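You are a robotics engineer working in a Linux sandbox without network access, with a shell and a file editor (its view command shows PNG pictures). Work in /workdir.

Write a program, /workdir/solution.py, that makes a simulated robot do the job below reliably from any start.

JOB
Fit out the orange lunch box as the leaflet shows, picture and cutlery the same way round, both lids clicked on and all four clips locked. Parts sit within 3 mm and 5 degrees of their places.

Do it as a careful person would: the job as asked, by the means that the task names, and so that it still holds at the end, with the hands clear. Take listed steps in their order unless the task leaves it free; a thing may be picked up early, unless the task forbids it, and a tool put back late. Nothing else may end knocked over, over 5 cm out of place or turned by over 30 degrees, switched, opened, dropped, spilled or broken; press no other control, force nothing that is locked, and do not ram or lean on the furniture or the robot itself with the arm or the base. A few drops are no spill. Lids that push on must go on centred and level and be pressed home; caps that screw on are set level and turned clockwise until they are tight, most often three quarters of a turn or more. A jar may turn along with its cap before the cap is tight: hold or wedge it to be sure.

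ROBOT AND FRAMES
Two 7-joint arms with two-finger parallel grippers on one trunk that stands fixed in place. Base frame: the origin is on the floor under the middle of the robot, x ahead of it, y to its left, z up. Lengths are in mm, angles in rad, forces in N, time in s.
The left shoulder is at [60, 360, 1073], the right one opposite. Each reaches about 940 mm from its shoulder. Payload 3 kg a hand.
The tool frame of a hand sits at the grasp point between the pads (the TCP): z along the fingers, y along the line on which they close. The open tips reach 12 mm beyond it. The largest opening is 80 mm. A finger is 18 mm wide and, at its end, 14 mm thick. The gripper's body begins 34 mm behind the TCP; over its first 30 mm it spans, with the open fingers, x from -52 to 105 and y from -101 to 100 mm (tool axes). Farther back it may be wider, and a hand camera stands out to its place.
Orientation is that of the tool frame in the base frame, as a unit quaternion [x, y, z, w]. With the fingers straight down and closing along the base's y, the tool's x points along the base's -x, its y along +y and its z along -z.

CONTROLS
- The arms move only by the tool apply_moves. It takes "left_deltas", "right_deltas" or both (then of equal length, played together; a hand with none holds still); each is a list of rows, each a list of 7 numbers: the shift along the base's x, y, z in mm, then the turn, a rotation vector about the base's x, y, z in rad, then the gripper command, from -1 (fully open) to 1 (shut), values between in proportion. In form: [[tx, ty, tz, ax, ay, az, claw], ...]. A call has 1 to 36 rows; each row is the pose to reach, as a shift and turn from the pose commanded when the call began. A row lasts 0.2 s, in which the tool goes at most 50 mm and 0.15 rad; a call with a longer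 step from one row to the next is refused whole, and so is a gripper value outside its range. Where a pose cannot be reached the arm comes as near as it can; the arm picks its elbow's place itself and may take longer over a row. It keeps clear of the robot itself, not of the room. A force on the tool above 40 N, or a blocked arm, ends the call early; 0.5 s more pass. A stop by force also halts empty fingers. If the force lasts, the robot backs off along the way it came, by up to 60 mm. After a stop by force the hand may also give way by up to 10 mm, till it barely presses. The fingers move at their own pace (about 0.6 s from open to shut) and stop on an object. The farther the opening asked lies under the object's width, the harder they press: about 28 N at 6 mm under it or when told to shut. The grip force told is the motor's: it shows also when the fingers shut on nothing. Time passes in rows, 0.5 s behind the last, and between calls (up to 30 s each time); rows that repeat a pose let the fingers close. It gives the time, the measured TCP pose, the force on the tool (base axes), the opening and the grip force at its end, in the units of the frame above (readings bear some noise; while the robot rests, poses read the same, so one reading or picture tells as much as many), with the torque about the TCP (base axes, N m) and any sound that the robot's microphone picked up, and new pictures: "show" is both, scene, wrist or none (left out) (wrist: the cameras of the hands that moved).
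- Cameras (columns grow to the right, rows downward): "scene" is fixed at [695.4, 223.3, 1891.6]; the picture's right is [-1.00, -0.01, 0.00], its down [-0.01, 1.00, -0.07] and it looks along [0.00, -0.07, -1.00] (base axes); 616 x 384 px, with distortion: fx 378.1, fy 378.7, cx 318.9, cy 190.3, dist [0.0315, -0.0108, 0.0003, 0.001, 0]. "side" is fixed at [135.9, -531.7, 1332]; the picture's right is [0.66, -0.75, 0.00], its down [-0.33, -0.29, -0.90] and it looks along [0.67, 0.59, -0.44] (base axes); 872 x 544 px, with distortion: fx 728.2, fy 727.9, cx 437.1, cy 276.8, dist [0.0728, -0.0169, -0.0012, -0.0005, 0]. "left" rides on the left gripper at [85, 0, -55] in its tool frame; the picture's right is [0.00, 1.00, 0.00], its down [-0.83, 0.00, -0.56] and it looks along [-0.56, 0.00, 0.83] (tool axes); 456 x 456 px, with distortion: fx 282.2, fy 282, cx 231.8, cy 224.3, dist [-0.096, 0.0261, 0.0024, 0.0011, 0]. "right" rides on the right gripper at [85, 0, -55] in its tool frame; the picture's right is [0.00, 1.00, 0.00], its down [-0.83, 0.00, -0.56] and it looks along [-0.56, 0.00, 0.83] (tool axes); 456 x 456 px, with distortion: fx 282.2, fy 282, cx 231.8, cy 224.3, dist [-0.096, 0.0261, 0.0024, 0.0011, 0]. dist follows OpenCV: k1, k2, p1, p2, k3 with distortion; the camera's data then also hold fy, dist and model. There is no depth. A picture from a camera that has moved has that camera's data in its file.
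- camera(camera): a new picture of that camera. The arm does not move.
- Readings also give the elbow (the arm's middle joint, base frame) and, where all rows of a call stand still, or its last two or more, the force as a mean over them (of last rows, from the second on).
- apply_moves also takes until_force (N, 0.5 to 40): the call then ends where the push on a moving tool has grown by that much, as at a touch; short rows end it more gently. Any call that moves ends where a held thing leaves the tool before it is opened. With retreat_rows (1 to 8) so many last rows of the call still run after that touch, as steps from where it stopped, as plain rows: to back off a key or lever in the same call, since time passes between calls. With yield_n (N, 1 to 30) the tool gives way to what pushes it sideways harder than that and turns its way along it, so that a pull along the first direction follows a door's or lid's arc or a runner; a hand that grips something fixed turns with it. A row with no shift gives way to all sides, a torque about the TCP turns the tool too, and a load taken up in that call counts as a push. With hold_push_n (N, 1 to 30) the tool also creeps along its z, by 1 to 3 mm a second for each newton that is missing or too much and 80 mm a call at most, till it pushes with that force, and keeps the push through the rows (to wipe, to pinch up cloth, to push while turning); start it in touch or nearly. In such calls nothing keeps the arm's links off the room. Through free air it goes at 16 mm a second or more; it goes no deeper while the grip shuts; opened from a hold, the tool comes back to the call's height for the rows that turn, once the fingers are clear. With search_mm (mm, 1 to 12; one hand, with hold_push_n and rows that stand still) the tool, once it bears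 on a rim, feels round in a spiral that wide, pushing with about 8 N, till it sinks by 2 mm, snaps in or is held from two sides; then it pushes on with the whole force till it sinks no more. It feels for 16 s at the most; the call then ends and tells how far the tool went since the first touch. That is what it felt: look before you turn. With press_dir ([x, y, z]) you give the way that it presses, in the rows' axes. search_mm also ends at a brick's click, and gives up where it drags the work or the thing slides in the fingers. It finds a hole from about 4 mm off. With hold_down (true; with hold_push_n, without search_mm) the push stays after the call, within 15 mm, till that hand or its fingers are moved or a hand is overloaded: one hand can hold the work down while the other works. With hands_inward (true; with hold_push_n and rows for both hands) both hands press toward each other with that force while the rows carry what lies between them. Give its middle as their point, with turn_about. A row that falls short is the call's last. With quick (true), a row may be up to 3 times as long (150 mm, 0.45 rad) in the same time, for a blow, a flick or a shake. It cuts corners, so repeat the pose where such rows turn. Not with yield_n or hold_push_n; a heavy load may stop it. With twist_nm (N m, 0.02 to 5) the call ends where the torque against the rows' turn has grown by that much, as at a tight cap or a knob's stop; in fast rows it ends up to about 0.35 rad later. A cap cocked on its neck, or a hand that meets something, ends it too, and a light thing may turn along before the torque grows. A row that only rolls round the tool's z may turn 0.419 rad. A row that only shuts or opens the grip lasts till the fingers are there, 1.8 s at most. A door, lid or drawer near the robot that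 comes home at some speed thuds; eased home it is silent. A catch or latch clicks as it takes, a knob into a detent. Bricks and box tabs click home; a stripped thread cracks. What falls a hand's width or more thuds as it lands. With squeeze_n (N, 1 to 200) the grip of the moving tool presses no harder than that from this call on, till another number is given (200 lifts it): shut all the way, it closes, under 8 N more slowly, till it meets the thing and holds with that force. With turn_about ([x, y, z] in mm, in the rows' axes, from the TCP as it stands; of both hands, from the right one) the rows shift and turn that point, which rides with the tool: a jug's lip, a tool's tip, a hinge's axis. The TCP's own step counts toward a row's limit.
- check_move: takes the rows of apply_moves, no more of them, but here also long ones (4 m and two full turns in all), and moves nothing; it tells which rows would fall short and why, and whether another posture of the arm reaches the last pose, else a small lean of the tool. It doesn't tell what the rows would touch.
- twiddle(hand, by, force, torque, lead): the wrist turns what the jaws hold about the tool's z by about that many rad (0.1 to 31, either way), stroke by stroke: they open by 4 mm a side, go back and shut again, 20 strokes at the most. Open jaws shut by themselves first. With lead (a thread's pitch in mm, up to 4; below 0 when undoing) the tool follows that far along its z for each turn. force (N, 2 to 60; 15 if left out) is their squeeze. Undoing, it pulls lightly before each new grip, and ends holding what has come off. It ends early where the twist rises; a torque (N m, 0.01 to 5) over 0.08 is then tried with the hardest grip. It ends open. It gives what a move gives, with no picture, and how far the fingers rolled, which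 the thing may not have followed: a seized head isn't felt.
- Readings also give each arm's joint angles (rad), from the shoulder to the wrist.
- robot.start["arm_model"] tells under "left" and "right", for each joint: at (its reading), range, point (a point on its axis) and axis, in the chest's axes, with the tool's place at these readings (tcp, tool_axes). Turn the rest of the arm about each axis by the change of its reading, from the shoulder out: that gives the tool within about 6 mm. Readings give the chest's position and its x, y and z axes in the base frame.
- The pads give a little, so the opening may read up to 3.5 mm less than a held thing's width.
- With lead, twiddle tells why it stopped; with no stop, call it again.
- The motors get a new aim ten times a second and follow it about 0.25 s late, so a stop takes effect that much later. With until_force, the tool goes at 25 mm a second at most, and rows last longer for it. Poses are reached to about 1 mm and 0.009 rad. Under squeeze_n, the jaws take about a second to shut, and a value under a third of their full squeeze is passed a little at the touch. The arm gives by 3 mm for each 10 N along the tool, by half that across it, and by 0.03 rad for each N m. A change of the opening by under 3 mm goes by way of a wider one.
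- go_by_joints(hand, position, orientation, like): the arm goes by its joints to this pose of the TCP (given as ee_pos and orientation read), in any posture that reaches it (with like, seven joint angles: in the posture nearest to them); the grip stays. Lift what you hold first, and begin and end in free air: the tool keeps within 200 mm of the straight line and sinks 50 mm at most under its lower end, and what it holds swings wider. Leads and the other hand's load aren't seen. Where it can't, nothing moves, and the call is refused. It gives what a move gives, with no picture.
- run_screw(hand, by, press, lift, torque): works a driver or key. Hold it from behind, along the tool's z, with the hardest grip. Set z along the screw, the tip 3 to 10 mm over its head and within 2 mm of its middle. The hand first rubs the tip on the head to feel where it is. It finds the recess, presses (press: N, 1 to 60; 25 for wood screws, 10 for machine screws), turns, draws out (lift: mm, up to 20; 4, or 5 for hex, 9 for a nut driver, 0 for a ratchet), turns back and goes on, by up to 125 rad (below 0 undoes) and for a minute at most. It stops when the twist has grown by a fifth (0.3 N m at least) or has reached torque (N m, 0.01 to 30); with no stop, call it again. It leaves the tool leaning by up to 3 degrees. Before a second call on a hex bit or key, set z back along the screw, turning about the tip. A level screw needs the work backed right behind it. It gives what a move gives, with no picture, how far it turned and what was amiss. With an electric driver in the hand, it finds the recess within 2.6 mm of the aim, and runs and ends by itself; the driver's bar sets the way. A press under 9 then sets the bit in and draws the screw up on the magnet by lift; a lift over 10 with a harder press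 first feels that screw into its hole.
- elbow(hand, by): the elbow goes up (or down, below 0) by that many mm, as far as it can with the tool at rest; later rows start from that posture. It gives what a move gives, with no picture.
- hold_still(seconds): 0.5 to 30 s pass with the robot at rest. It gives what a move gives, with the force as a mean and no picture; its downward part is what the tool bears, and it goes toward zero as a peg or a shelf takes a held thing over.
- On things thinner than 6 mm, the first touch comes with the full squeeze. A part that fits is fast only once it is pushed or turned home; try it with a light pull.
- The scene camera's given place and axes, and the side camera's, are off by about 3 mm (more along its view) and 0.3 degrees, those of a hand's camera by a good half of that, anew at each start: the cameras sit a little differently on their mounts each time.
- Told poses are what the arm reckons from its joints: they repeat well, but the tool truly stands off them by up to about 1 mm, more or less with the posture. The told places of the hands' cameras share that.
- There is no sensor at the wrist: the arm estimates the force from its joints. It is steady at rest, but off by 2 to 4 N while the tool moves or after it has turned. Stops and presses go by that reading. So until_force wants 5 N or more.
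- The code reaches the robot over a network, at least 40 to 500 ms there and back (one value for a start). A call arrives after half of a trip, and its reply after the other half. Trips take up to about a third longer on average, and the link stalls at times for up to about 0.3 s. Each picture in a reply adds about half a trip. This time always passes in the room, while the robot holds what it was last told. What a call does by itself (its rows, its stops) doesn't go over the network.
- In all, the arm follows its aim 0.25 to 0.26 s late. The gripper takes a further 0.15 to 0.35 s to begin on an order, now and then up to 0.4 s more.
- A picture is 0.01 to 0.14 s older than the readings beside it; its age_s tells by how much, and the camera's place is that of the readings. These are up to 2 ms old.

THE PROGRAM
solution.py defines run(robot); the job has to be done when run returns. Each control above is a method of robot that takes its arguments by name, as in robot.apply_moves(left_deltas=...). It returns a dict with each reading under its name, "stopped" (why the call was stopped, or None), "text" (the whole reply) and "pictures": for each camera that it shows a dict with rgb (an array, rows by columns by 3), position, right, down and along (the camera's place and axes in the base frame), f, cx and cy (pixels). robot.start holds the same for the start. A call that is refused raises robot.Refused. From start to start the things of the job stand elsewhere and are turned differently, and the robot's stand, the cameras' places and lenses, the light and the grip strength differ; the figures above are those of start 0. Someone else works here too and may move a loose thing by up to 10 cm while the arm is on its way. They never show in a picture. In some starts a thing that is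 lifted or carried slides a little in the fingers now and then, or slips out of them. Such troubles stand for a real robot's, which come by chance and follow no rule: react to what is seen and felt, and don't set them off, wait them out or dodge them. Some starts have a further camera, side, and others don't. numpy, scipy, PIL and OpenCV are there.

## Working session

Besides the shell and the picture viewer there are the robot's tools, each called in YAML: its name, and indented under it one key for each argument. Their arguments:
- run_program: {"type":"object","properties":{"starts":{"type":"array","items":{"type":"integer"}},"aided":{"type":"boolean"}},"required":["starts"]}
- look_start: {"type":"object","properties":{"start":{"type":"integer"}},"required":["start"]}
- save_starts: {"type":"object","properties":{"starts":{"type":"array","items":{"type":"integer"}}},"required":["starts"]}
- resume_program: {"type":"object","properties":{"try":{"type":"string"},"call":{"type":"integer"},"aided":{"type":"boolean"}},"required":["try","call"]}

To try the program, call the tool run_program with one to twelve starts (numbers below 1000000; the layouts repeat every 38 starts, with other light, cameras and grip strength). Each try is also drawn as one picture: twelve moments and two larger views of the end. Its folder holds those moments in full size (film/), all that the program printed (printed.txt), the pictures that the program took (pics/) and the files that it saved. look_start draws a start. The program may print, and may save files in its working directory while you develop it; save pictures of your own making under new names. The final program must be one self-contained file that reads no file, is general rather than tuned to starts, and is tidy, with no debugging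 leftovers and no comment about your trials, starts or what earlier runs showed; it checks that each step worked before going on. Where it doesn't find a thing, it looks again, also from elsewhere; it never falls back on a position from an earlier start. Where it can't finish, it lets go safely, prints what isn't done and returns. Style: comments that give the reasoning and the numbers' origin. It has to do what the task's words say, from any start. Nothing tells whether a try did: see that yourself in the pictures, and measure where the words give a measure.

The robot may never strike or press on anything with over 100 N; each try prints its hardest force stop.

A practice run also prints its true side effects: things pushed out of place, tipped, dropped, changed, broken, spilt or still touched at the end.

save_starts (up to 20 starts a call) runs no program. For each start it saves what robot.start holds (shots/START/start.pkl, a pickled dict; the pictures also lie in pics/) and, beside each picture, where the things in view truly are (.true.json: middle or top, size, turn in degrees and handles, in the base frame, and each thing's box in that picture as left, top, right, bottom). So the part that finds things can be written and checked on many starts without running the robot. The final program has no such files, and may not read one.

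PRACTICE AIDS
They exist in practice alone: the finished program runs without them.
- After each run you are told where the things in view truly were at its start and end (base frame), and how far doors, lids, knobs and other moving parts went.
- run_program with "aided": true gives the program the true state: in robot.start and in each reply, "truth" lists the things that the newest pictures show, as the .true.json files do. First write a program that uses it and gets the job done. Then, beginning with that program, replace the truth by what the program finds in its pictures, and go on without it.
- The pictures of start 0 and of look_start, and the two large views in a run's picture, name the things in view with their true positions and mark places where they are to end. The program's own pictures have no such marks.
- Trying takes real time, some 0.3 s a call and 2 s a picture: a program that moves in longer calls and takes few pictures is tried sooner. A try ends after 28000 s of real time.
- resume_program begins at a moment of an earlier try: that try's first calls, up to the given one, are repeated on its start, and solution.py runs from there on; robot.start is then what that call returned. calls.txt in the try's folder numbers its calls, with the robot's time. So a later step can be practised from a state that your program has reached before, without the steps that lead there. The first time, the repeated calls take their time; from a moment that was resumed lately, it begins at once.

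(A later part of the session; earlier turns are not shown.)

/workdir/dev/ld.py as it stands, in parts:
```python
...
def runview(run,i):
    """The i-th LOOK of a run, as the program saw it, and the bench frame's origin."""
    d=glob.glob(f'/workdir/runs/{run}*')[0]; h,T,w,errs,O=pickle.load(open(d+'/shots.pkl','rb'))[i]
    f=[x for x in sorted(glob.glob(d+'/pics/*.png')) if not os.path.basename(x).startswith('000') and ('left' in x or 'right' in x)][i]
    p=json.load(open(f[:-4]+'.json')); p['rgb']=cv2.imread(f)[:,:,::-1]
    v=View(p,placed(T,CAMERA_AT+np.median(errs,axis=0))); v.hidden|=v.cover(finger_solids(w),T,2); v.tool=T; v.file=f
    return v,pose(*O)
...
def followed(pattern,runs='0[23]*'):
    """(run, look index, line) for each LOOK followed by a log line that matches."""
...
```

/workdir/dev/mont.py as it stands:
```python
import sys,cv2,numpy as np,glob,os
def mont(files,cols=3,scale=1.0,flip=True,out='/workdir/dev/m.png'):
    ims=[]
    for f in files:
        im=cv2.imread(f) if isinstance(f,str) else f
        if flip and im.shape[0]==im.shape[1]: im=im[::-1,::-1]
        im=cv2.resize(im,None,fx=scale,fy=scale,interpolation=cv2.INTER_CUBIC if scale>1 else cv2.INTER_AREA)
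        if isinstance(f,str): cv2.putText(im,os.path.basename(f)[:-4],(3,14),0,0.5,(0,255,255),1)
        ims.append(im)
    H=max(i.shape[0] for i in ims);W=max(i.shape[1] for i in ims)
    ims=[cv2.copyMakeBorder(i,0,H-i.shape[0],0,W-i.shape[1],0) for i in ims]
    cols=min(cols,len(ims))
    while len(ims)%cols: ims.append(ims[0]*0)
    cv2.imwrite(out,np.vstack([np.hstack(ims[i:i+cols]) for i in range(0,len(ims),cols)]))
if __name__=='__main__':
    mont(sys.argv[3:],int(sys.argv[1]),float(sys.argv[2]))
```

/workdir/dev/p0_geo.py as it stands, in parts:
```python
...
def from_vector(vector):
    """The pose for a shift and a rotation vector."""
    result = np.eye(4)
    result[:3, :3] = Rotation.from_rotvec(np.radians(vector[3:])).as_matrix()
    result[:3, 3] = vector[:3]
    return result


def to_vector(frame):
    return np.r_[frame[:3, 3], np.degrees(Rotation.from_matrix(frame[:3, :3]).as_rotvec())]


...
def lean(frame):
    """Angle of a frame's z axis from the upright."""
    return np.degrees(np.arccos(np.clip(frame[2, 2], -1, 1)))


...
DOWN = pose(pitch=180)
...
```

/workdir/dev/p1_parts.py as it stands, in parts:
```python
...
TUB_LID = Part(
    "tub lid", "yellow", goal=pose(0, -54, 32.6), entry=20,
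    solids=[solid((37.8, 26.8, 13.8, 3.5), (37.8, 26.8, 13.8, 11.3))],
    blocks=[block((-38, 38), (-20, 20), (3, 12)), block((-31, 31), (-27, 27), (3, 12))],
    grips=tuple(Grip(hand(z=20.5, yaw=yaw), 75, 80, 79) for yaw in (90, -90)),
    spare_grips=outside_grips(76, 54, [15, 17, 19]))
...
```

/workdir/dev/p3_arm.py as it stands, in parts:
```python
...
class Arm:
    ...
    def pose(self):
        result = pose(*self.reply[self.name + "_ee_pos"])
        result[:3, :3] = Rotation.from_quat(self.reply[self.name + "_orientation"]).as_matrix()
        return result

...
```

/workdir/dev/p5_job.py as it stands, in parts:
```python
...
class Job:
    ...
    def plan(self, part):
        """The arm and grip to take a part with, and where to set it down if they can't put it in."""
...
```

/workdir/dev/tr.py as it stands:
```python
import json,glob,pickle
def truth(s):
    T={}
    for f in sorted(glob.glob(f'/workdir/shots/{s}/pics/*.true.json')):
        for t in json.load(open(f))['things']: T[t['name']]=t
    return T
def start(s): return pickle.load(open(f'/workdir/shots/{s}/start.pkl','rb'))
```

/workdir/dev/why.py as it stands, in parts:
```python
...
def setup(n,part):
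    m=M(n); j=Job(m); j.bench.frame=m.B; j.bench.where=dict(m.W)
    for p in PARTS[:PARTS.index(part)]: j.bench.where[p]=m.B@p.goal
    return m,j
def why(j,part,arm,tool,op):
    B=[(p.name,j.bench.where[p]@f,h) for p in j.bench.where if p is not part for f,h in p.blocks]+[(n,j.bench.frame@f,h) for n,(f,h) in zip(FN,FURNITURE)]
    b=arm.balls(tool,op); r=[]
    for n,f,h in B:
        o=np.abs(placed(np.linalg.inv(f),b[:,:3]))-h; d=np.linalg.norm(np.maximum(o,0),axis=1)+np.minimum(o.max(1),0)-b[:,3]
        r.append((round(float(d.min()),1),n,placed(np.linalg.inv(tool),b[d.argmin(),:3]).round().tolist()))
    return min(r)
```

run_program:
  starts: [52,53,54,55,56,57]
  aided: true

```text
start 52: the program ran to its end; ended at 407 s after 218 calls; force stops 0; side effects: none; picture: runs/035_start52/film.png
truly, at the start (base frame, mm): lunch box divider middle [680.0, -75.0, 791.0], turned -90.0 degrees; pickle tub middle [716.0, -182.0, 785.0], turned 100.0 degrees; small spoon middle [647.0, -200.0, 784.0], turned -90.0 degrees; small fork middle [605.0, -200.0, 783.0], turned -90.0 degrees; pickle tub lid middle [674.0, -303.0, 773.0], turned 67.0 degrees; balloon lunch box lid middle [675.0, 335.0, 799.0], turned -90.0 degrees; orange lunch box right end clip middle [675.0, 222.0, 805.0], turned to 110.0 degrees (shut 0.0, open 110.0); orange lunch box middle [685.0, 85.0, 794.0], turned -90.0 degrees; lunch box leaflet middle [879.0, 99.0, 893.0], turned -90.0 degrees; lunch box work board middle [665.0, 85.0, 779.0], turned -90.0 degrees; orange lunch box far side clip middle [750.0, 335.0, 805.0], turned to 110.0 degrees (shut 0.0, open 110.0); orange lunch box near side clip middle [600.0, 335.0, 805.0], turned to 110.0 degrees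 (shut 0.0, open 110.0); purple lunch box near side clip middle [636.0, -633.0, 932.0], turned to -0.0 degrees (shut 0.0, open 110.0); purple lunch box lid middle [700.0, -630.0, 941.0], turned -87.0 degrees; purple lunch box middle [700.0, -630.0, 915.0], turned -87.0 degrees; orange lunch box left end clip middle [675.0, 448.0, 805.0], turned to 110.0 degrees (shut 0.0, open 110.0)
truly, at the end (base frame, mm): lunch box divider middle [685.0, 67.0, 794.0], turned -89.0 degrees; pickle tub middle [685.0, 31.0, 788.0], turned 91.0 degrees; small spoon middle [704.0, 121.0, 792.0], turned -89.0 degrees; small fork middle [665.0, 121.0, 791.0], turned -89.0 degrees; pickle tub lid middle [685.0, 31.0, 807.0], turned 90.0 degrees; balloon lunch box lid middle [685.0, 84.0, 820.0], turned -89.0 degrees; purple lunch box near side clip middle [636.0, -633.0, 932.0], turned to -0.0 degrees (shut 0.0, open 110.0); purple lunch box lid middle [700.0, -630.0, 941.0], turned -87.0 degrees; purple lunch box middle [700.0, -630.0, 915.0], turned -87.0 degrees; orange lunch box left end clip middle [683.0, 189.0, 812.0], turned to 0.2 degrees (shut 0.0, open 110.0)
truly, parts that move: orange lunch box right end clip turns from 0 (shut) to 110 (open) degrees: 110 at the start, 0.2 to 110 on the way, 0.2 at the end; orange lunch box far side clip turns from 0 (shut) to 110 (open) degrees: 110 at the start, 0.2 to 110 on the way, 0.3 at the end; orange lunch box near side clip turns from 0 (shut) to 110 (open) degrees: 110 at the start, 0.3 to 110 on the way, 0.3 at the end; purple lunch box near side clip turns from 0 (shut) to 110 (open) degrees: -0 at the start, -0 to -0 on the way, -0 at the end; orange lunch box left end clip turns from 0 (shut) to 110 (open) degrees: 110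 at the start, 0.2 to 110 on the way, 0.2 at the end; right bench cupboard door turns from 0 (shut) to 108 (open) degrees: 0 at the start, 0 to 0 on the way, 0 at the end; left bench cupboard door turns from 0 (shut) to 108 (open) degrees: 0 at the start, 0 to 0 on the way, 0 at the end
The lunch box is fitted out and locked.

start 53: the program ran to its end; ended at 409 s after 282 calls; force stops 0; side effects: none; picture: runs/035_start53/film.png
truly, at the start (base frame, mm): lunch box divider middle [780.0, 25.0, 791.0], turned -90.0 degrees; pickle tub middle [821.0, -50.0, 785.0], turned -90.0 degrees; small spoon middle [747.0, -100.0, 784.0], turned -90.0 degrees; small fork middle [705.0, -100.0, 783.0], turned -90.0 degrees; pickle tub lid middle [842.0, -152.0, 775.0], turned -100.0 degrees; balloon lunch box lid middle [775.0, 435.0, 799.0], turned -90.0 degrees; purple lunch box left end clip middle [795.0, -430.0, 932.0], turned to -0.0 degrees (shut 0.0, open 110.0); orange lunch box near side clip middle [700.0, 435.0, 805.0], turned to 110.0 degrees (shut 0.0, open 110.0); orange lunch box right end clip middle [775.0, 322.0, 805.0], turned to 110.0 degrees (shut 0.0, open 110.0); lunch box work board middle [765.0, 185.0, 779.0], turned -90.0 degrees; orange lunch box middle [785.0, 185.0, 794.0], turned -90.0 degrees; purple lunch box near side clip middle [736.0, -533.0, 932.0], turned to -0.0 degrees (shut 0.0, open 110.0); purple lunch box lid middle [800.0, -530.0, 941.0], turned -87.0 degrees; purple lunch box middle [800.0, -530.0, 915.0], turned -87.0 degrees
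truly, at the end (base frame, mm): lunch box divider middle [785.0, 168.0, 794.0], turned -90.0 degrees; pickle tub middle [785.0, 132.0, 788.0], turned 90.0 degrees; small spoon middle [805.0, 222.0, 792.0], turned -90.0 degrees; small fork middle [765.0, 223.0, 791.0], turned -91.0 degrees; pickle tub lid middle [786.0, 133.0, 807.0], turned -90.0 degrees; balloon lunch box lid middle [785.0, 186.0, 820.0], turned -90.0 degrees; purple lunch box near side clip middle [736.0, -533.0, 932.0], turned to -0.0 degrees (shut 0.0, open 110.0); purple lunch box left end clip middle [795.0, -430.0, 932.0], turned to -0.0 degrees (shut 0.0, open 110.0); purple lunch box lid middle [800.0, -530.0, 941.0], turned -87.0 degrees; purple lunch box middle [800.0, -530.0, 915.0], turned -87.0 degrees
truly, parts that move: purple lunch box left end clip turns from 0 (shut) to 110 (open) degrees: -0 at the start, -0 to -0 on the way, -0 at the end; orange lunch box near side clip turns from 0 (shut) to 110 (open) degrees: 110 at the start, 0.2 to 110 on the way, 0.3 at the end; orange lunch box right end clip turns from 0 (shut) to 110 (open) degrees: 110 at the start, 0.2 to 110 on the way, 0.2 at the end; purple lunch box near side clip turns from 0 (shut) to 110 (open) degrees: -0 at the start, -0 to -0 on the way, -0 at the end; orange lunch box far side clip turns from 0 (shut) to 110 (open) degrees: 110 at the start, 0.2 to 110 on the way, 0.3 at the end; orange lunch box left end clip turns from 0 (shut) to 110 (open) degrees: 110 at the start, 0.2 to 110 on the way, 0.2 at the end; pink lunch box near side clip turns from 0 (shut) to 110 (open) degrees: -0 at the start, -0 to -0 on the way, -0 at the end; right bench cupboard door turns from 0 (shut) to 108 (open) degrees: 0 at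 the start, 0 to 0 on the way, 0 at the end
The lunch box is fitted out and locked.

start 54: the program ran to its end; ended at 413 s after 250 calls; force stops 0; side effects: none; picture: runs/035_start54/film.png
truly, at the start (base frame, mm): lunch box divider middle [680.0, -25.0, 791.0], turned -90.0 degrees; pickle tub middle [721.0, -100.0, 785.0], turned -90.0 degrees; small spoon middle [647.0, -150.0, 784.0], turned -90.0 degrees; small fork middle [605.0, -150.0, 783.0], turned -90.0 degrees; pickle tub lid middle [701.0, -250.0, 774.0], turned -4.0 degrees; balloon lunch box lid middle [675.0, 385.0, 799.0], turned -90.0 degrees; orange lunch box middle [685.0, 135.0, 794.0], turned -90.0 degrees; orange lunch box right end clip middle [675.0, 271.0, 805.0], turned to 110.0 degrees (shut 0.0, open 110.0); lunch box work board middle [665.0, 135.0, 779.0], turned -90.0 degrees; orange lunch box near side clip middle [600.0, 385.0, 805.0], turned to 110.0 degrees (shut 0.0, open 110.0); purple lunch box left end clip middle [695.0, -480.0, 932.0], turned to -0.0 degrees (shut 0.0, open 110.0); lunch box leaflet middle [879.0, 149.0, 893.0], turned -90.0 degrees; orange lunch box far side clip middle [750.0, 385.0, 805.0], turned to 110.0 degrees (shut 0.0, open 110.0); purple lunch box near side clip middle [635.0, -584.0, 932.0], turned to -0.0 degrees (shut 0.0, open 110.0); purple lunch box lid middle [700.0, -580.0, 941.0], turned -87.0 degrees; purple lunch box middle [700.0, -580.0, 915.0], turned -87.0 degrees
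truly, at the end (base frame, mm): lunch box divider middle [683.0, 117.0, 794.0], turned -91.0 degrees; pickle tub middle [683.0, 82.0, 788.0], turned -91.0 degrees; small spoon middle [704.0, 170.0, 792.0], turned -90.0 degrees; small fork middle [665.0, 171.0, 791.0], turned -91.0 degrees; pickle tub lid middle [683.0, 82.0, 807.0], turned -91.0 degrees; balloon lunch box lid middle [685.0, 135.0, 820.0], turned -90.0 degrees; purple lunch box near side clip middle [635.0, -584.0, 932.0], turned to -0.0 degrees (shut 0.0, open 110.0); purple lunch box left end clip middle [695.0, -480.0, 932.0], turned to -0.0 degrees (shut 0.0, open 110.0); purple lunch box lid middle [700.0, -580.0, 941.0], turned -87.0 degrees; purple lunch box middle [700.0, -580.0, 915.0], turned -87.0 degrees; purple lunch box right end clip middle [705.0, -681.0, 932.0], turned to -0.0 degrees (shut 0.0, open 110.0); orange lunch box left end clip middle [685.0, 240.0, 812.0], turned to 0.2 degrees (shut 0.0, open 110.0); orange lunch box near side clip middle [619.0, 136.0, 811.0], turned to 0.3 degrees (shut 0.0, open 110.0)
truly, parts that move: orange lunch box right end clip turns from 0 (shut) to 110 (open) degrees: 110 at the start, 0.2 to 110 on the way, 0.3 at the end; orange lunch box near side clip turns from 0 (shut) to 110 (open) degrees: 110 at the start, 0.2 to 110 on the way, 0.3 at the end; purple lunch box left end clip turns from 0 (shut) to 110 (open) degrees: -0 at the start, -0 to -0 on the way, -0 at the end; orange lunch box far side clip turns from 0 (shut) to 110 (open) degrees: 110 at the start, 0.2 to 110 on the way, 0.4 at the end; purple lunch box near side clip turns from 0 (shut) to 110 (open) degrees: -0 at the start, -0 to -0 on the way, -0 at the end; purple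 lunch box right end clip turns from 0 (shut) to 110 (open) degrees: -0 at the start, -0 to -0 on the way, -0 at the end; orange lunch box left end clip turns from 0 (shut) to 110 (open) degrees: 110 at the start, 0.2 to 110 on the way, 0.2 at the end; right bench cupboard door turns from 0 (shut) to 108 (open) degrees: 0 at the start, 0 to 0 on the way, 0 at the end
box lid: the box lid doesn't sit in the hand as it should
The lunch box is fitted out and locked.

start 55: the program ran to its end; ended at 463 s after 297 calls; force stops 0; side effects: none; picture: runs/035_start55/film.png
truly, at the start (base frame, mm): lunch box divider middle [780.0, -25.0, 791.0], turned -90.0 degrees; pickle tub middle [821.0, -100.0, 785.0], turned -90.0 degrees; small spoon middle [747.0, -150.0, 784.0], turned -90.0 degrees; small fork middle [705.0, -150.0, 783.0], turned -90.0 degrees; pickle tub lid middle [908.0, -200.0, 768.0], turned 60.0 degrees; balloon lunch box lid middle [775.0, 385.0, 799.0], turned -90.0 degrees; purple lunch box lid middle [800.0, -580.0, 941.0], turned -87.0 degrees; purple lunch box middle [800.0, -580.0, 915.0], turned -87.0 degrees; orange lunch box right end clip middle [775.0, 271.0, 805.0], turned to 110.0 degrees (shut 0.0, open 110.0); orange lunch box middle [785.0, 135.0, 794.0], turned -90.0 degrees; lunch box work board middle [765.0, 135.0, 779.0], turned -90.0 degrees; orange lunch box near side clip middle [700.0, 385.0, 805.0], turned to 110.0 degrees (shut 0.0, open 110.0)
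truly, at the end (base frame, mm): lunch box divider middle [787.0, 115.0, 794.0], turned -90.0 degrees; pickle tub middle [786.0, 80.0, 788.0], turned 90.0 degrees; small spoon middle [806.0, 170.0, 792.0], turned -90.0 degrees; small fork middle [765.0, 170.0, 791.0], turned -90.0 degrees; pickle tub lid middle [787.0, 80.0, 807.0], turned 91.0 degrees; balloon lunch box lid middle [786.0, 133.0, 820.0], turned -90.0 degrees; purple lunch box middle [800.0, -580.0, 915.0], turned -87.0 degrees
truly, parts that move: orange lunch box right end clip turns from 0 (shut) to 110 (open) degrees: 110 at the start, 0.2 to 110 on the way, 0.2 at the end; orange lunch box near side clip turns from 0 (shut) to 110 (open) degrees: 110 at the start, 0.3 to 110 on the way, 0.4 at the end; orange lunch box far side clip turns from 0 (shut) to 110 (open) degrees: 110 at the start, 0.1 to 110 on the way, 0.3 at the end; orange lunch box left end clip turns from 0 (shut) to 110 (open) degrees: 110 at the start, 0.2 to 110 on the way, 0.2 at the end; pink lunch box near side clip turns from 0 (shut) to 110 (open) degrees: -0 at the start, -0 to -0 on the way, -0 at the end; right bench cupboard door turns from 0 (shut) to 108 (open) degrees: 0 at the start, 0 to 0 on the way, 0 at the end
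tub lid: the fingers met something over the tub lid
The lunch box is fitted out and locked.

start 56: the program ran to its end; ended at 488 s after 269 calls; force stops 0; side effects: none; picture: runs/035_start56/film.png
truly, at the start (base frame, mm): lunch box divider middle [780.0, 25.0, 791.0], turned -90.0 degrees; pickle tub middle [821.0, -50.0, 785.0], turned -90.0 degrees; small spoon middle [747.0, -100.0, 784.0], turned -90.0 degrees; small fork middle [705.0, -100.0, 783.0], turned -90.0 degrees; pickle tub lid middle [712.0, -204.0, 773.0], turned 94.0 degrees; balloon lunch box lid middle [775.0, 435.0, 799.0], turned -90.0 degrees; purple lunch box left end clip middle [795.0, -430.0, 932.0], turned to -0.0 degrees (shut 0.0, open 110.0); purple lunch box near side clip middle [735.0, -534.0, 932.0], turned to -0.0 degrees (shut 0.0, open 110.0); orange lunch box near side clip middle [700.0, 435.0, 805.0], turned to 110.0 degrees (shut 0.0, open 110.0); orange lunch box right end clip middle [775.0, 321.0, 805.0], turned to 110.0 degrees (shut 0.0, open 110.0); purple lunch box lid middle [800.0, -530.0, 941.0], turned -87.0 degrees; purple lunch box middle [800.0, -530.0, 915.0], turned -87.0 degrees; lunch box work board middle [765.0, 185.0, 779.0], turned -90.0 degrees; orange lunch box middle [785.0, 185.0, 794.0], turned -90.0 degrees; purple lunch box far side clip middle [864.0, -527.0, 932.0], turned to -0.0 degrees (shut 0.0, open 110.0); orange lunch box far side clip middle [850.0, 435.0, 805.0], turned to 110.0 degrees (shut 0.0, open 110.0)
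truly, at the end (base frame, mm): lunch box divider middle [785.0, 167.0, 794.0], turned -90.0 degrees; pickle tub middle [785.0, 130.0, 788.0], turned 90.0 degrees; small spoon middle [805.0, 221.0, 792.0], turned -90.0 degrees; small fork middle [765.0, 221.0, 791.0], turned -90.0 degrees; pickle tub lid middle [785.0, 130.0, 807.0], turned 90.0 degrees; balloon lunch box lid middle [785.0, 184.0, 820.0], turned -90.0 degrees; purple lunch box near side clip middle [735.0, -534.0, 932.0], turned to -0.0 degrees (shut 0.0, open 110.0); purple lunch box left end clip middle [795.0, -430.0, 932.0], turned to -0.0 degrees (shut 0.0, open 110.0); purple lunch box lid middle [800.0, -530.0, 941.0], turned -87.0 degrees; purple lunch box middle [800.0, -530.0, 915.0], turned -87.0 degrees
truly, parts that move: purple lunch box left end clip turns from 0 (shut) to 110 (open) degrees: -0 at the start, -0 to -0 on the way, -0 at the end; purple lunch box near side clip turns from 0 (shut) to 110 (open) degrees: -0 at the start, -0 to -0 on the way, -0 at the end; orange lunch box near side clip turns from 0 (shut) to 110 (open) degrees: 110 at the start, 0.2 to 110 on the way, 0.3 at the end; orange lunch box right end clip turns from 0 (shut) to 110 (open) degrees: 110 at the start, 0.2 to 110 on the way, 0.2 at the end; purple lunch box far side clip turns from 0 (shut) to 110 (open) degrees: -0 at the start, -0 to -0 on the way, -0 at the end; orange lunch box far side clip turns from 0 (shut) to 110 (open) degrees: 110 at the start, 0.2 to 110 on the way, 0.3 at the end; orange lunch box left end clip turns from 0 (shut) to 110 (open) degrees: 110 at the start, 0.2 to 110 on the way, 0.2 at the end; pink lunch box near side clip turns from 0 (shut) to 110 (open) degrees: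 -0 at the start, -0 to -0 on the way, -0 at the end
The lunch box is fitted out and locked.

start 57: the program ran to its end; ended at 273 s after 159 calls; force stops 0; side effects: none; picture: runs/035_start57/film.png
truly, at the start (base frame, mm): lunch box divider middle [680.0, 25.0, 791.0], turned -90.0 degrees; pickle tub middle [721.0, -50.0, 785.0], turned -90.0 degrees; small spoon middle [647.0, -100.0, 784.0], turned -90.0 degrees; small fork middle [605.0, -100.0, 783.0], turned -90.0 degrees; pickle tub lid middle [810.0, -169.0, 766.0], turned -29.0 degrees; balloon lunch box lid middle [675.0, 435.0, 799.0], turned -90.0 degrees; purple lunch box left end clip middle [695.0, -430.0, 932.0], turned to -0.0 degrees (shut 0.0, open 110.0); orange lunch box right end clip middle [675.0, 322.0, 805.0], turned to 110.0 degrees (shut 0.0, open 110.0); orange lunch box middle [685.0, 185.0, 794.0], turned -90.0 degrees; lunch box work board middle [665.0, 185.0, 779.0], turned -90.0 degrees; purple lunch box lid middle [700.0, -530.0, 941.0], turned -87.0 degrees; purple lunch box near side clip middle [636.0, -533.0, 932.0], turned to -0.0 degrees (shut 0.0, open 110.0); orange lunch box near side clip middle [600.0, 435.0, 805.0], turned to 110.0 degrees (shut 0.0, open 110.0); purple lunch box middle [700.0, -530.0, 915.0], turned -87.0 degrees; purple lunch box far side clip middle [764.0, -527.0, 932.0], turned to -0.0 degrees (shut 0.0, open 110.0); orange lunch box far side clip middle [750.0, 435.0, 805.0], turned to 110.0 degrees (shut 0.0, open 110.0)
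truly, at the end (base frame, mm): lunch box divider middle [684.0, 168.0, 794.0], turned -90.0 degrees; pickle tub middle [684.0, 133.0, 788.0], turned -90.0 degrees; small spoon middle [647.0, -101.0, 784.0], turned -90.0 degrees; small fork middle [605.0, -100.0, 783.0], turned -90.0 degrees; pickle tub lid middle [660.0, -46.0, 785.0], turned 64.0 degrees; balloon lunch box lid middle [675.0, 435.0, 799.0], turned -90.0 degrees; purple lunch box near side clip middle [636.0, -533.0, 932.0], turned to -0.0 degrees (shut 0.0, open 110.0); orange lunch box near side clip middle [600.0, 435.0, 805.0], turned to 109.9 degrees (shut 0.0, open 110.0); purple lunch box left end clip middle [695.0, -430.0, 932.0], turned to -0.0 degrees (shut 0.0, open 110.0); purple lunch box lid middle [700.0, -530.0, 941.0], turned -87.0 degrees; purple lunch box middle [700.0, -530.0, 915.0], turned -87.0 degrees; orange lunch box left end clip middle [675.0, 548.0, 805.0], turned to 109.9 degrees (shut 0.0, open 110.0); orange lunch box right end clip middle [675.0, 322.0, 805.0], turned to 109.9 degrees (shut 0.0, open 110.0); purple lunch box far side clip middle [764.0, -527.0, 932.0], turned to -0.0 degrees (shut 0.0, open 110.0); orange lunch box far side clip middle [750.0, 435.0, 805.0], turned to 109.9 degrees (shut 0.0, open 110.0); lunch box work board middle [665.0, 185.0, 779.0], turned -90.0 degrees
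truly, parts that move: purple lunch box left end clip turns from 0 (shut) to 110 (open) degrees: -0 at the start, -0 to -0 on the way, -0 at the end; orange lunch box right end clip turns from 0 (shut) to 110 (open) degrees: 110 at the start, 109.9 to 110 on the way, 109.9 at the end; purple lunch box near side clip turns from 0 (shut) to 110 (open) degrees: -0 at the start, -0 to -0 on the way, -0 at the end; orange lunch box near side clip turns from 0 (shut) to 110 (open) degrees: 110 at the start, 109.9 to 110 on the way, 109.9 at the end; purple lunch box far side clip turns from 0 (shut) to 110 (open) degrees: -0 at the start, -0 to -0 on the way, -0 at the end; orange lunch box far side clip turns from 0 (shut) to 110 (open) degrees: 110 at the start, 109.9 to 110 on the way, 109.9 at the end; orange lunch box left end clip turns from 0 (shut) to 110 (open) degrees: 110 at the start, 109.9 to 110 on the way, 109.9 at the end; white basket handle turns from 0 (shut) to 180 (open) degrees: -0 at the start, -0 to -0 on the way, -0 at the end
tub lid: the right arm did not get there: stopped in row 1 (right hand): the held thing left the tool; the commanded pose is now the measured one
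tub lid: neither hand can take the tub lid as it lies
Not done: tub lid, fork, spoon, box lid, near clip, far clip, right clip, left clip
```

```bash
cd /workdir/dev; sed -i 's/| sed .s\/;STEP\/\\nSTEP\/g.; echo/| sed "s\/;STEP\/\\nSTEP\/g; s\/;I:box lid 0.0\\\/0.0\/\/g" | sed -z "s\/\\nSTEP \\([a-z]*\\) clip;\/ \\1\/g"; echo/' ev; for s in 52 53 54 55 56 57; do echo == $s; ./ev 035_start$s; done; ./lg 035_start57 | sed -n '/STEP tub lid/,$p' | cut -c1-250 | grep -v "^ [0-9.]* [lr] .*[0-9]$" | head -50; ./lg 035_start57 | grep -B12 -A3 "held thing" | cut -c1-200 | head -30
```

```text
== 52
STEP divider;put 0.5;I:divider 0.4/0.1
STEP tub;put -0.1;I:tub 0.0/0.0;I:divider 0.5/0.1
STEP tub lid;put -0.3;press 0.5 ['snap'];I:tub lid 1.0/0.3;I:divider 1.1/0.0
STEP fork;put -0.7;I:fork 0.9/0.0;I:tub lid 0.5/0.4;I:divider 0.6/0.0
STEP spoon;put -0.4;I:spoon 0.2/0.1;I:fork 0.9/0.0;I:tub lid 0.6/0.3;I:divider 0.6/0.0
STEP box lid;put -2.0;press 0.8 ['snap'] near ['pop', 'click', 'snap'] far ['click'] right ['click'] left ['click'];
== 53
STEP divider;put -0.1;I:divider 0.6/0.1
STEP tub;put -0.6;I:tub 0.2/0.3;I:divider 0.6/0.1
STEP tub lid;put -0.4;press 0.4 ['snap'];I:tub lid 1.2/0.1;I:divider 0.5/0.1
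STEP fork;put -0.6;I:fork 1.5/0.4;I:tub lid 1.4/0.2;I:divider 0.4/0.1
STEP spoon;put 0.0;I:spoon 0.7/0.2;I:fork 1.4/0.4;I:tub lid 1.2/0.3;I:divider 0.6/0.1
STEP box lid;put -1.6;press 0.8 ['snap'] near ['pop', 'click', 'snap'] far ['click'] right ['click'] left ['click'];
== 54
STEP divider;put 0.0;I:divider 1.1/0.0
STEP tub;put -2.4;I:tub 1.6/0.7;I:divider 1.2/0.0
STEP tub lid;put -0.9;press -0.1 ['snap'];I:tub lid 2.2/1.0;I:divider 2.1/0.0
STEP tub lid;I:tub lid 0.6/0.0;I:divider 1.9/0.1
STEP fork;put -0.3;I:fork 0.7/0.4;I:tub lid 0.5/0.1;I:divider 1.5/0.2
STEP spoon;put 0.3;I:spoon 1.4/0.3;I:fork 0.8/0.4;I:tub lid 0.6/0.1;I:divider 1.6/0.1
STEP box lid;TROUBLE the box lid doesn't sit in the hand as it should
STEP box lid;put -1.8;press 0.6 ['snap'] near ['pop', 'click', 'snap'] far ['click'] right ['click'] left ['click'];
== 55
STEP divider;put 0.2;I:divider 0.8/0.4
STEP tub;put -0.4;I:tub 0.7/0.2;I:divider 0.9/0.4
STEP tub lid;TROUBLE the fingers met something over the tub lid
STEP tub lid;put -0.3;press 0.2;I:tub lid 0.4/0.3;I:divider 1.2/0.4
STEP fork;put 0.1;I:fork 0.5/0.2;I:tub lid 1.1/0.2;I:divider 1.1/0.4
STEP spoon;put 0.0;I:spoon 0.7/0.3;I:fork 0.5/0.2;I:tub lid 1.2/0.3;I:divider 1.1/0.4
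STEP box lid;put -0.6;press 0.6 near ['pop', 'click', 'snap'] far ['click'] right ['click'] left ['click'];
== 56
STEP divider;put -0.1;I:divider 0.7/0.0
STEP tub;put -0.6;I:tub 0.5/0.1;I:divider 1.1/0.0
STEP tub lid;put -0.6;press 0.1 ['snap'];I:tub lid 0.8/0.6;I:divider 0.5/0.1
STEP fork;put -0.3;I:fork 0.8/0.0;I:tub lid 0.2/2.7;I:divider 0.1/0.0
STEP spoon;put -0.4;I:spoon 0.8/0.1;I:fork 0.8/0.0;I:tub lid 1.1/0.7;I:divider 0.1/0.0
STEP box lid;put 0.6;press 0.5 near ['click'] far ['click'] right ['click'] left ['click'];
== 57
STEP divider;put 0.2;I:divider 0.5/0.0
STEP tub;put 0.0;I:tub 0.4/0.0;I:divider 0.5/0.0
STEP tub lid;TROUBLE the right arm did not get there: stopped in row 1 (right hand): the held thing left the tool; the commanded pose is now the measured one
STEP tub lid;TROUBLE neither hand can take the tub lid as it lies
STEP tub lid;press -6.0;press -8.8;press -13.5;I:tub lid 14.4/1.3;I:divider 0.6/0.0
STEP tub lid;press -6.9;press -8.6;press -13.3;I:tub lid 14.4/1.2;I:divider 0.7/0.0
STEP tub lid;press -6.9;press -9.7;press -13.2;I:tub lid 14.5/1.5;I:divider 0.5/0.0
STEP tub lid;press -6.2;press -8.8;press -13.2;I:tub lid 14.5/1.3;I:divider 0.8/0.0;
STEP tub lid
PLAN tub lid right [0 0 20.5 0 0 -90.] 75 [-88. -180 0 0 0 180.]
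 LOOK 8 | div 684 168 794 y0 t0 | tub 685 131 788 y0 t0 | spoon 647 -100 784 y0 t0 | fork 605 -100 783 y0 t0 | tlid 810 -169 766 y61 t0 | lid 675 435 799 y0 t0
 measure tub lid free 0.98 flat 0.98 seen 1.00 [125.6 -353.9 -9. 0 0 61.6] free-flat [0 0 0 0.2 0.4 -0.2]
 125.0 r [-26.2 -230.9 88.4] e-27 yaw 55.1 [0.2 0.1] err [62.3 -50.9 -1.7] F 0.2 -0.8 3.0 w 0.0 31.2 stopped in row 1 (right hand): the held thing left the tool; the commanded pose is now the measured one
TROUBLE the right arm did not get there: stopped in row 1 (right hand): the held thing left the tool; the commanded pose is now the measured one
STEP tub lid
 LOOK 9 | div 684 168 794 y0 t0 | tub 685 131 788 y0 t0 | spoon 647 -101 784 y0 t0 | fork 605 -100 783 y0 t0 | tlid 660 -46 785 y154 t31 | lid 675 435 799 y0 t0 | box 685 186 794 y0 t0
 measure tub lid free 1.00 flat 0.45 seen 1.00 [-27.9 -234. 0 0 0 154.1] free-flat [-1.3 -1.2 9.2 30.2 0.3 -0.5]
 measure tub lid free 1.00 flat 0.45 seen 1.00 [-27.8 -234.1 0 0 0 154.1] free-flat [-1.2 -1.3 9.2 30.2 0.3 -0.6]
 measure tub lid free 1.00 flat 0.45 seen 1.00 [-27.9 -234. 0 0 0 154.1] free-flat [-1.3 -1.2 9.2 30.2 0.3 -0.5]
 measure tub lid free 1.00 flat 0.45 seen 1.00 [-27.8 -234.1 0 0 0 154.1] free-flat [-1.2 -1.3 9.2 30.2 0.3 -0.6]
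 measure tub lid free 1.00 flat 0.45 seen 1.00 [-27.8 -234.1 0 0 0 154.1] free-flat [-1.2 -1.3 9.2 30.1 0.3 -0.6]
 LOOK 10 | div 684 168 794 y0 t0 | tub 685 131 788 y0 t0 | spoon 647 -101 784 y0 t0 | fork 605 -100 783 y0 t0 | tlid 660 -46 785 y154 t31 | lid 675 435 799 y0 t0 | box 685 186 794 y0 t0
 measure tub lid free 0.99 flat 0.69 seen 1.00 [-24.4 -233.1 0 0 0 153.3] free-flat [1.5 1.8 10.3 30.9 0.4 0.5]
 measure tub lid free 0.99 flat 0.69 seen 1.00 [-24.4 -233.1 0 0 0 153.3] free-flat [1.5 1.8 10.3 30.9 0.4 0.6]
 measure tub lid free 0.99 flat 0.69 seen 1.00 [-24.4 -233.1 0 0 0 153.3] free-flat [1.5 1.8 10.3 30.9 0.4 0.5]
 measure tub lid free 0.99 flat 0.69 seen 1.00 [-24.4 -233.1 0 0 0 153.3] free-flat [1.5 1.8 10.3 30.9 0.4 0.5]
 measure tub lid free 1.00 flat 0.69 seen 0.93 [-24.4 -233.1 0 0 0 153.3] free-flat [1.6 1.8 10.4 30.8 0.3 0.6]
 LOOK 11 | div 684 168 794 y0 t0 | tub 685 131 788 y0 t0 | spoon 647 -101 784 y0 t0 | fork 605 -100 783 y0 t0 | tlid 660 -46 785 y154 t31 | lid 675 435 799 y0 t0 | box 685 186 794 y0 t0
 measure tub lid free 0.99 flat 0.56 seen 1.00 [-1.5 -49.9 32.6 0 0 0.6] free-flat [3.7 -5.4 -14.7 0.4 -1. -0.1]
 measure tub lid free 0.99 flat 0.56 seen 1.00 [-1.5 -49.9 32.6 0 0 0.6] free-flat [3.7 -5.4 -14.7 0.4 -1. -0.1]
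 measure tub lid free 0.99 flat 0.56 seen 1.00 [-1.5 -49.9 32.6 0 0 -179.4] free-flat [-3.7 5.4 -14.8 -0.4 1. -0.1]
 measure tub lid free 0.99 flat 0.56 seen 1.00 [-1.5 -49.9 32.6 0 0 0.6] free-flat [3.7 -5.4 -14.8 0.4 -1. -0.1]
 measure tub lid free 0.99 flat 0.56 seen 1.00 [-1.5 -49.9 32.6 0 0 -179.4] free-flat [-3.7 5.4 -14.8 -0.4 1. -0.1]
 LOOK 12 | div 684 168 794 y0 t0 | tub 685 131 788 y0 t0 | spoon 647 -101 784 y0 t0 | fork 605 -100 783 y0 t0 | tlid 660 -46 785 y154 t31 | lid 675 435 799 y0 t0 | box 685 186 794 y0 t0
 measure tub lid free 0.99 flat 0.43 seen 1.00 [-2.1 -56.4 32.6 0 0 0.3] free-flat [5. 2.5 -14.1 -0.2 -1.2 0.]
 LOOK 13 | div 684 168 794 y0 t0 | tub 685 131 788 y0 t0 | spoon 647 -101 784 y0 t0 | fork 605 -100 783 y0 t0 | tlid 660 -46 785 y154 t31 | lid 675 435 799 y0 t0 | box 685 186 794 y0 t0
 measure tub lid free 0.99 flat 0.43 seen 1.00 [-2.2 -56.2 32.6 0 0 0.3] free-flat [4.8 2.4 -14.1 0.1 -1.1 0.]
 LOOK 14 | div 684 168 794 y0 t0 | tub 685 131 788 y0 t0 | spoon 647 -101 784 y0 t0 | fork 605 -100 783 y0 t0 | tlid 660 -46 785 y154 t31 | lid 675 435 799 y0 t0 | box 685 186 794 y0 t0
 measure tub lid free 0.98 flat 0.42 seen 1.00 [-2.1 -56.3 32.6 0 0 0.3] free-flat [4.8 2.4 -14. 0 -1.1 0.]
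 LOOK 15 | div 684 168 794 y0 t0 | tub 685 131 788 y0 t0 | spoon 647 -101 784 y0 t0 | fork 605 -100 783 y0 t0 | tlid 660 -46 785 y154 t31 | lid 675 435 799 y0 t0 | box 685 186 794 y0 t0
 measure tub lid free 0.98 flat 0.42 seen 1.00 [-2.1 -56.2 32.6 0 0 0.3] free-flat [4.8 2.4 -13.9 0.1 -1. 0.]
 LOOK 16 | div 684 168 794 y0 t0 | tub 685 131 788 y0 t0 | spoon 647 -101 784 y0 t0 | fork 605 -100 783 y0 t0 | tlid 660 -46 785 y154 t31 | lid 675 435 799 y0 t0 | box 685 186 794 y0 t0
 measure tub lid free 0.98 flat 0.43 seen 1.00 [-1.9 -56.4 32.6 0 0 0.3] free-flat [4.8 2.4 -14.1 -0.1 -1.1 0.]
TROUBLE neither hand can take the tub lid as it lies
STEP tub lid
PRESS tub lid short -6.0 []
PRESS tub lid short -8.8 []
PRESS tub lid short -13.5 []
 LOOK 17 | div 684 168 794 y0 t0 | tub 683 131 788 y0 t0 | spoon 647 -101 784 y0 t0 | fork 605 -100 783 y0 t0 | tlid 660 -46 785 y154 t31 | lid 675 435 799 y0 t0 | box 685 186 794 y0 t0
 measure orange box free 0.97 flat 0.96 seen 1.00 [0 0.6 0 0 0 0.] free-flat [0.1 0 -0.1 -0.1 -0.1 -0.]
 measure tub lid free 0.99 flat 0.53 seen 1.00 [-3.8 -49.4 32.6 0 0 0.3] free-flat [3.9 -5.7 -14.4 0.6 -1.2 -0.]
INSPECT tub lid 14.4 mm 1.3 deg [0 -1.3 -14.4 0.6 -1.2 0.2]
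 measure divider free 0.94 flat 0.94 seen 1.00 [-0.6 -17.3 3. 0 0 0.1] free-flat [-1.8 0.3 3. -0.1 -1. 0.1]
INSPECT divider 0.6 mm 0.0 deg [-0.6 0.1 0 0 0 0.]
STEP tub lid
PRESS tub lid short -6.9 []
PRESS tub lid short -8.6 []
PRESS tub lid short -13.3 []
 109.6 r [125.2 -354.8 91.6] e-8 yaw -28.6 [0.1 0.2] err [0.2 0 0.1] F -0.4 -0.6 -0.2 w 79.9 0.0
 110.5 r [125.1 -354.4 91.9] e-7 yaw -28.6 [0.1 0.2] err [0.1 0.4 0.4] F 0.1 -0.6 -0.3 w 79.9 0.1
 LOOK 8 | div 684 168 794 y0 t0 | tub 685 131 788 y0 t0 | spoon 647 -100 784 y0 t0 | fork 605 -100 783 y0 t0 | tlid 810 -169 766 y61 t0 | lid 675 435 799 y0 t0
 measure tub lid free 0.98 flat 0.98 seen 1.00 [125.6 -353.9 -9. 0 0 61.6] free-flat [0 0 0 0.2 0.4 -0.2]
 112.0 r [125.1 -354.2 35.4] e-7 yaw -28.6 [0.1 0.2] err [0.4 0 -0.1] F -0.1 1.1 -1.1 w 79.9 0.2
 115.0 r [125.2 -353.5 11.4] e-6 yaw -28.6 [0.1 0.2] err [0.5 0.7 -0.1] F -0.6 -1.0 0.5 w 79.9 0.0
 116.8 r [124.8 -353.7 11.1] e-6 yaw -28.6 [-0.1 -0.1] err [0.1 0.5 -0.4] F 0.0 -0.2 0.7 w 74.7 39.8
 118.0 r [124.9 -353.9 31.4] e-7 yaw -28.6 [-0.1 -0.1] err [0.2 0.3 -0.1] F 0.1 -1.2 -0.6 w 74.7 40.1
 119.2 r [125.1 -353.9 86.7] e-7 yaw -28.6 [-0.1 -0.1] err [0.3 0.2 0.2] F 1.2 -0.7 -1.2 w 74.7 39.8
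 121.1 r [49.9 -292.9 87.9] e-28 yaw 13.1 [-0.1 0.2] err [0.4 -0.3 0.1] F -0.1 0.0 1.2 w 74.7 40.0
 123.0 r [-25.8 -231.5 89.2] e-55 yaw 54.8 [0.3 0.] err [-0.1 -0.3 0.2] F -0.1 -0.7 2.2 w 64.6 0.1
 124.2 r [-26.1 -230.8 88.8] e-27 yaw 54.9 [0.3 0.] err [-0.3 0.5 -0.3] F -0.7 0.9 1.4 w 0.0 31.1
 125.0 r [-26.2 -230.9 88.4] e-27 yaw 55.1 [0.2 0.1] err [62.3 -50.9 -1.7] F 0.2 -0.8 3.0 w 0.0 31.2 stopped in row 1 (right hand): the held thing left the tool; the commanded pose is now the measured
TROUBLE the right arm did not get there: stopped in row 1 (right hand): the held thing left the tool; the commanded pose is now the measured one
 126.1 r [-25.6 -231.3 110.4] e-27 yaw 55.1 [0.3 0.] err [0.6 -0.4 0.4] F 1.1 -1.7 2.8 w 0.0 30.6
STEP tub lid
 127.9 r [7.8 -304.5 170.8] e-6 yaw 13.7 [0.1 -0.1] err [-0.2 0.9 0.7] F 1.0 -1.1 0.7 w 79.9 0.0
```

```bash
cd /workdir/dev; ./lg 035_start54 | sed -n '/STEP box lid/,/STEP near/p' | cut -c1-200 | head -44 | grep -E "LOOK|in hand|measure|TOUCH|TROUBLE" | sed 's/| div.*| lid/| lid/'; ./lg 035_start54 | sed -n '/STEP tub$/,/STEP tub lid/p' | grep -E "LOOK|in hand|PUT" | sed 's/| spoon.*//' | cut -c1-200;  ./lg 035_start55 | grep -B5 -A8 "met something" | grep -E "LOOK|TOUCH|measure" | sed 's/| div.*| tlid/| tlid/'| cut -c1-200
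cat > t.py <<'E'
from ld import *
ims=[]
i=[i for r,i,l in followed('in hand box lid','035_start54')][0]
for run,i in (('035_start57',10),('035_start57',12),('035_start54',i)):
    v,B=runview(run,i); ims.append(cv2.resize((v.rgb[::-1,::-1,::-1]*255).astype(np.uint8),(600,600)))
cv2.imwrite('m.png',np.hstack(ims))
E
python3 t.py; cat why.py
```

```text
 LOOK 20 | lid 675 385 799 y0 t0
 measure box lid free 1.00 flat 0.99 seen 1.00 [-11.7 251.5 25. 0 0 -0.1] free-flat [0 0 -0.9 0.1 0.1 -0.]
 LOOK 21 | lid 685 135 877 y0 t7 | box 684 135 794 y0 t0
 in hand box lid 0.56 slid 0.54 [0 0 0.6 0.1 0 -0.1] [0.1 0 0.5 0.1 0.4 -0.]
TROUBLE the box lid doesn't sit in the hand as it should
 LOOK 22 | lid 625 -59 828 y90 t10 | box 684 135 794 y0 t0
 in hand box lid 0.54 slid 0.53 [0.1 0 1. 0.2 0.1 -0.1] [0.1 0 0.8 0.3 0.6 -0.1]
 321.6 l [-171. -195.2 18.4] e-22 yaw 0.0 [-0.2 -3.] err [0.9 -0.9 12.5] F -1.1 -0.1 1.2 w 54.0 43.2 TOUCH24
 LOOK 23 | lid 626 -59 784 y91 t6 | box 684 135 794 y0 t0
 measure box lid free 1.00 flat 0.43 seen 1.00 [-56.5 -192.4 0 0 0 91.8] free-flat [-1.9 2.6 9. -2.9 5.9 -1.3]
 LOOK 24 | lid 626 -59 784 y91 t6 | box 684 135 794 y0 t0
 measure box lid free 1.00 flat 0.39 seen 1.00 [-56.8 -193.7 0 0 0 91.5] free-flat [-1.6 2.5 8.8 -3. 5.9 -1.]
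 LOOK 5 | div 684 117 794 y0 t0 | tub 721 -100 785 y0 t0 
 LOOK 6 | div 684 117 794 y0 t0 | tub 686 80 858 y0 t1 
 in hand tub 0.76 slid 0.90 [0 -0.3 2.5 -0.8 0.3 0.4] [-1.8 -0.3 2.7 -0.8 1.3 0.5]
PUT tub short -2.4 [0.2 0.3] []
 LOOK 7 | div 684 117 794 y0 t0 | tub 684 82 788 y0 t0 
 LOOK 10 | tlid 908 -200 768 y150 t4 | lid 775 385 799 y0 t0 | box 785 134 794 y0 t0
 measure tub lid free 1.00 flat 0.97 seen 1.00 [123.6 -337. -9. 0 0 150.4] free-flat [0.3 0.2 3. 2.1 -2. 0.1]
 166.3 r [112.1 -329.4 10.9] e-8 yaw 150.2 [-24.8 -43.2] err [-2.8 2.6 3.9] F -0.6 2.0 0.5 w 68.2 0.0 TOUCH9
 LOOK 11 | tlid 908 -200 768 y150 t4 | lid 775 385 799 y0 t0 | box 785 134 794 y0 t0
 measure tub lid free 0.99 flat 0.95 seen 1.00 [123.6 -336.7 -9. 0 0 150.2] free-flat [0.6 0.2 3.1 1.8 -2.8 0.2]
 174.0 r [114.3 -331.4 11.1] e-8 yaw 150.4 [-24.7 -43.4] err [-0.7 0.4 2.1] F -1.1 -1.1 0.3 w 68.2 0.0 TOUCH11
from mock import *
FN=['bench','board','stand','rest','rest','rest','lidblock','leaflet','rack','flat','flat2','tall']
def setup(n,part):
    m=M(n); j=Job(m); j.bench.frame=m.B; j.bench.where=dict(m.W)
    for p in PARTS[:PARTS.index(part)]: j.bench.where[p]=m.B@p.goal
    return m,j
def why(j,part,arm,tool,op):
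    B=[(p.name,j.bench.where[p]@f,h) for p in j.bench.where if p is not part for f,h in p.blocks]+[(n,j.bench.frame@f,h) for n,(f,h) in zip(FN,FURNITURE)]
    b=arm.balls(tool,op); r=[]
    for n,f,h in B:
        o=np.abs(placed(np.linalg.inv(f),b[:,:3]))-h; d=np.linalg.norm(np.maximum(o,0),axis=1)+np.minimum(o.max(1),0)-b[:,3]
        r.append((round(float(d.min()),1),n,placed(np.linalg.inv(tool),b[d.argmin(),:3]).round().tolist()))
    return min(r)
```

View /workdir/dev/m.png

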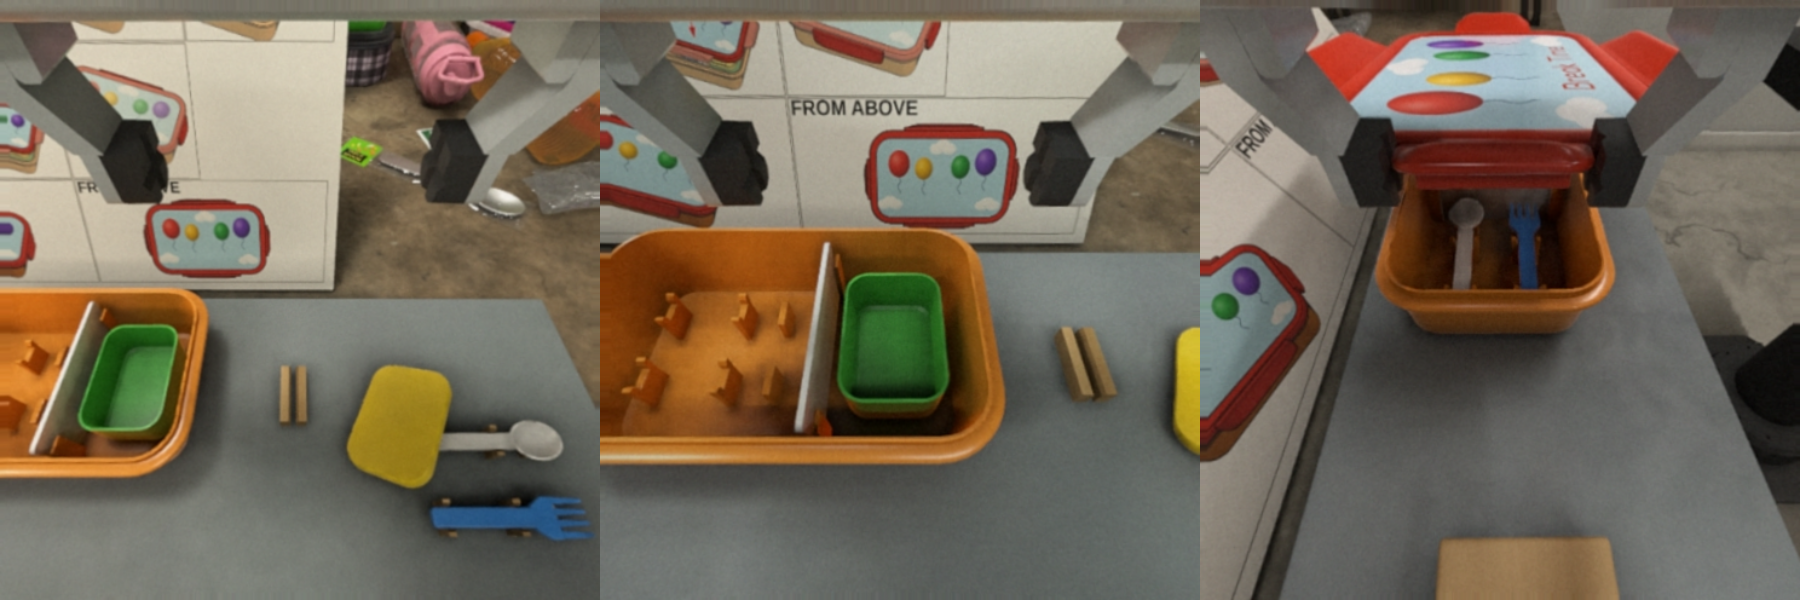

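```bash
cd /workdir/dev; cat > t.py <<'E'
from why import *
from collections import Counter
m,j=setup(19,TUB_LID); part=TUB_LID
F=m.B@pose(-24.4,-233.1,0,153.3)@from_vector(np.array([1.5,1.8,10.3,30.9,.4,.5])); j.bench.where[part]=F
room=j.room(part); R=[]
for arm in j.arms:
    for g in part.spare_grips+part.grips:
        T=F@g.tool
        if not all(map(arm.reaches,(T,T@pose(z=-80)))): continue
        R.append((why(j,part,arm,T,g.enter),arm.name,to_vector(g.tool@DOWN).round().tolist(),g.width,round(lean(T@DOWN))))
for r in sorted(R,reverse=True)[:14]: print(r)
print(j.plan(part))
E
python3 t.py
```

```text
((19.4, 'board', [9.0, -54.0, 12.0]), 'left', [0.0, 9.0, 20.0, -24.0, 24.0, 88.0], 75, 1)
((19.4, 'board', [-9.0, 54.0, 12.0]), 'right', [-0.0, 9.0, 20.0, -24.0, -24.0, -88.0], 75, 1)
((19.4, 'board', [-9.0, 54.0, 12.0]), 'left', [-0.0, 9.0, 20.0, -24.0, -24.0, -88.0], 75, 1)
((18.4, 'board', [9.0, 54.0, 12.0]), 'right', [-0.0, 9.0, 20.0, -31.0, -31.0, -86.0], 75, 9)
((18.4, 'board', [9.0, 54.0, 12.0]), 'left', [-0.0, 9.0, 20.0, -31.0, -31.0, -86.0], 75, 9)
((18.4, 'board', [-9.0, -54.0, 12.0]), 'left', [0.0, 9.0, 20.0, -31.0, 31.0, 86.0], 75, 9)
((17.8, 'board', [9.0, -54.0, 12.0]), 'left', [0.0, 9.0, 19.0, -16.0, 16.0, 89.0], 75, 11)
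((17.8, 'board', [-9.0, 54.0, 12.0]), 'right', [-0.0, 9.0, 19.0, -16.0, -16.0, -89.0], 75, 11)
((17.8, 'board', [-9.0, 54.0, 12.0]), 'left', [-0.0, 9.0, 19.0, -16.0, -16.0, -89.0], 75, 11)
((17.6, 'board', [9.0, 54.0, 12.0]), 'right', [-0.0, 9.0, 20.0, -39.0, -39.0, -84.0], 75, 19)
((17.6, 'board', [9.0, 54.0, 12.0]), 'left', [-0.0, 9.0, 20.0, -39.0, -39.0, -84.0], 75, 19)
((17.6, 'board', [9.0, -54.0, 12.0]), 'left', [0.0, 9.0, 18.0, -24.0, 24.0, 88.0], 75, 1)
((17.6, 'board', [-9.0, 54.0, 12.0]), 'right', [-0.0, 9.0, 18.0, -24.0, -24.0, -88.0], 75, 1)
((17.6, 'board', [-9.0, 54.0, 12.0]), 'left', [-0.0, 9.0, 18.0, -24.0, -24.0, -88.0], 75, 1)
(<<run_path>.Arm object at 0x7f9711ac97f0>, <<run_path>.Grip object at 0x7f97003f9880>, array([[  1.,   0.,   0., 597.],
       [  0.,   1.,   0., -10.],
       [  0.,   0.,   1., 769.],
       [  0.,   0.,   0.,   1.]]))
```

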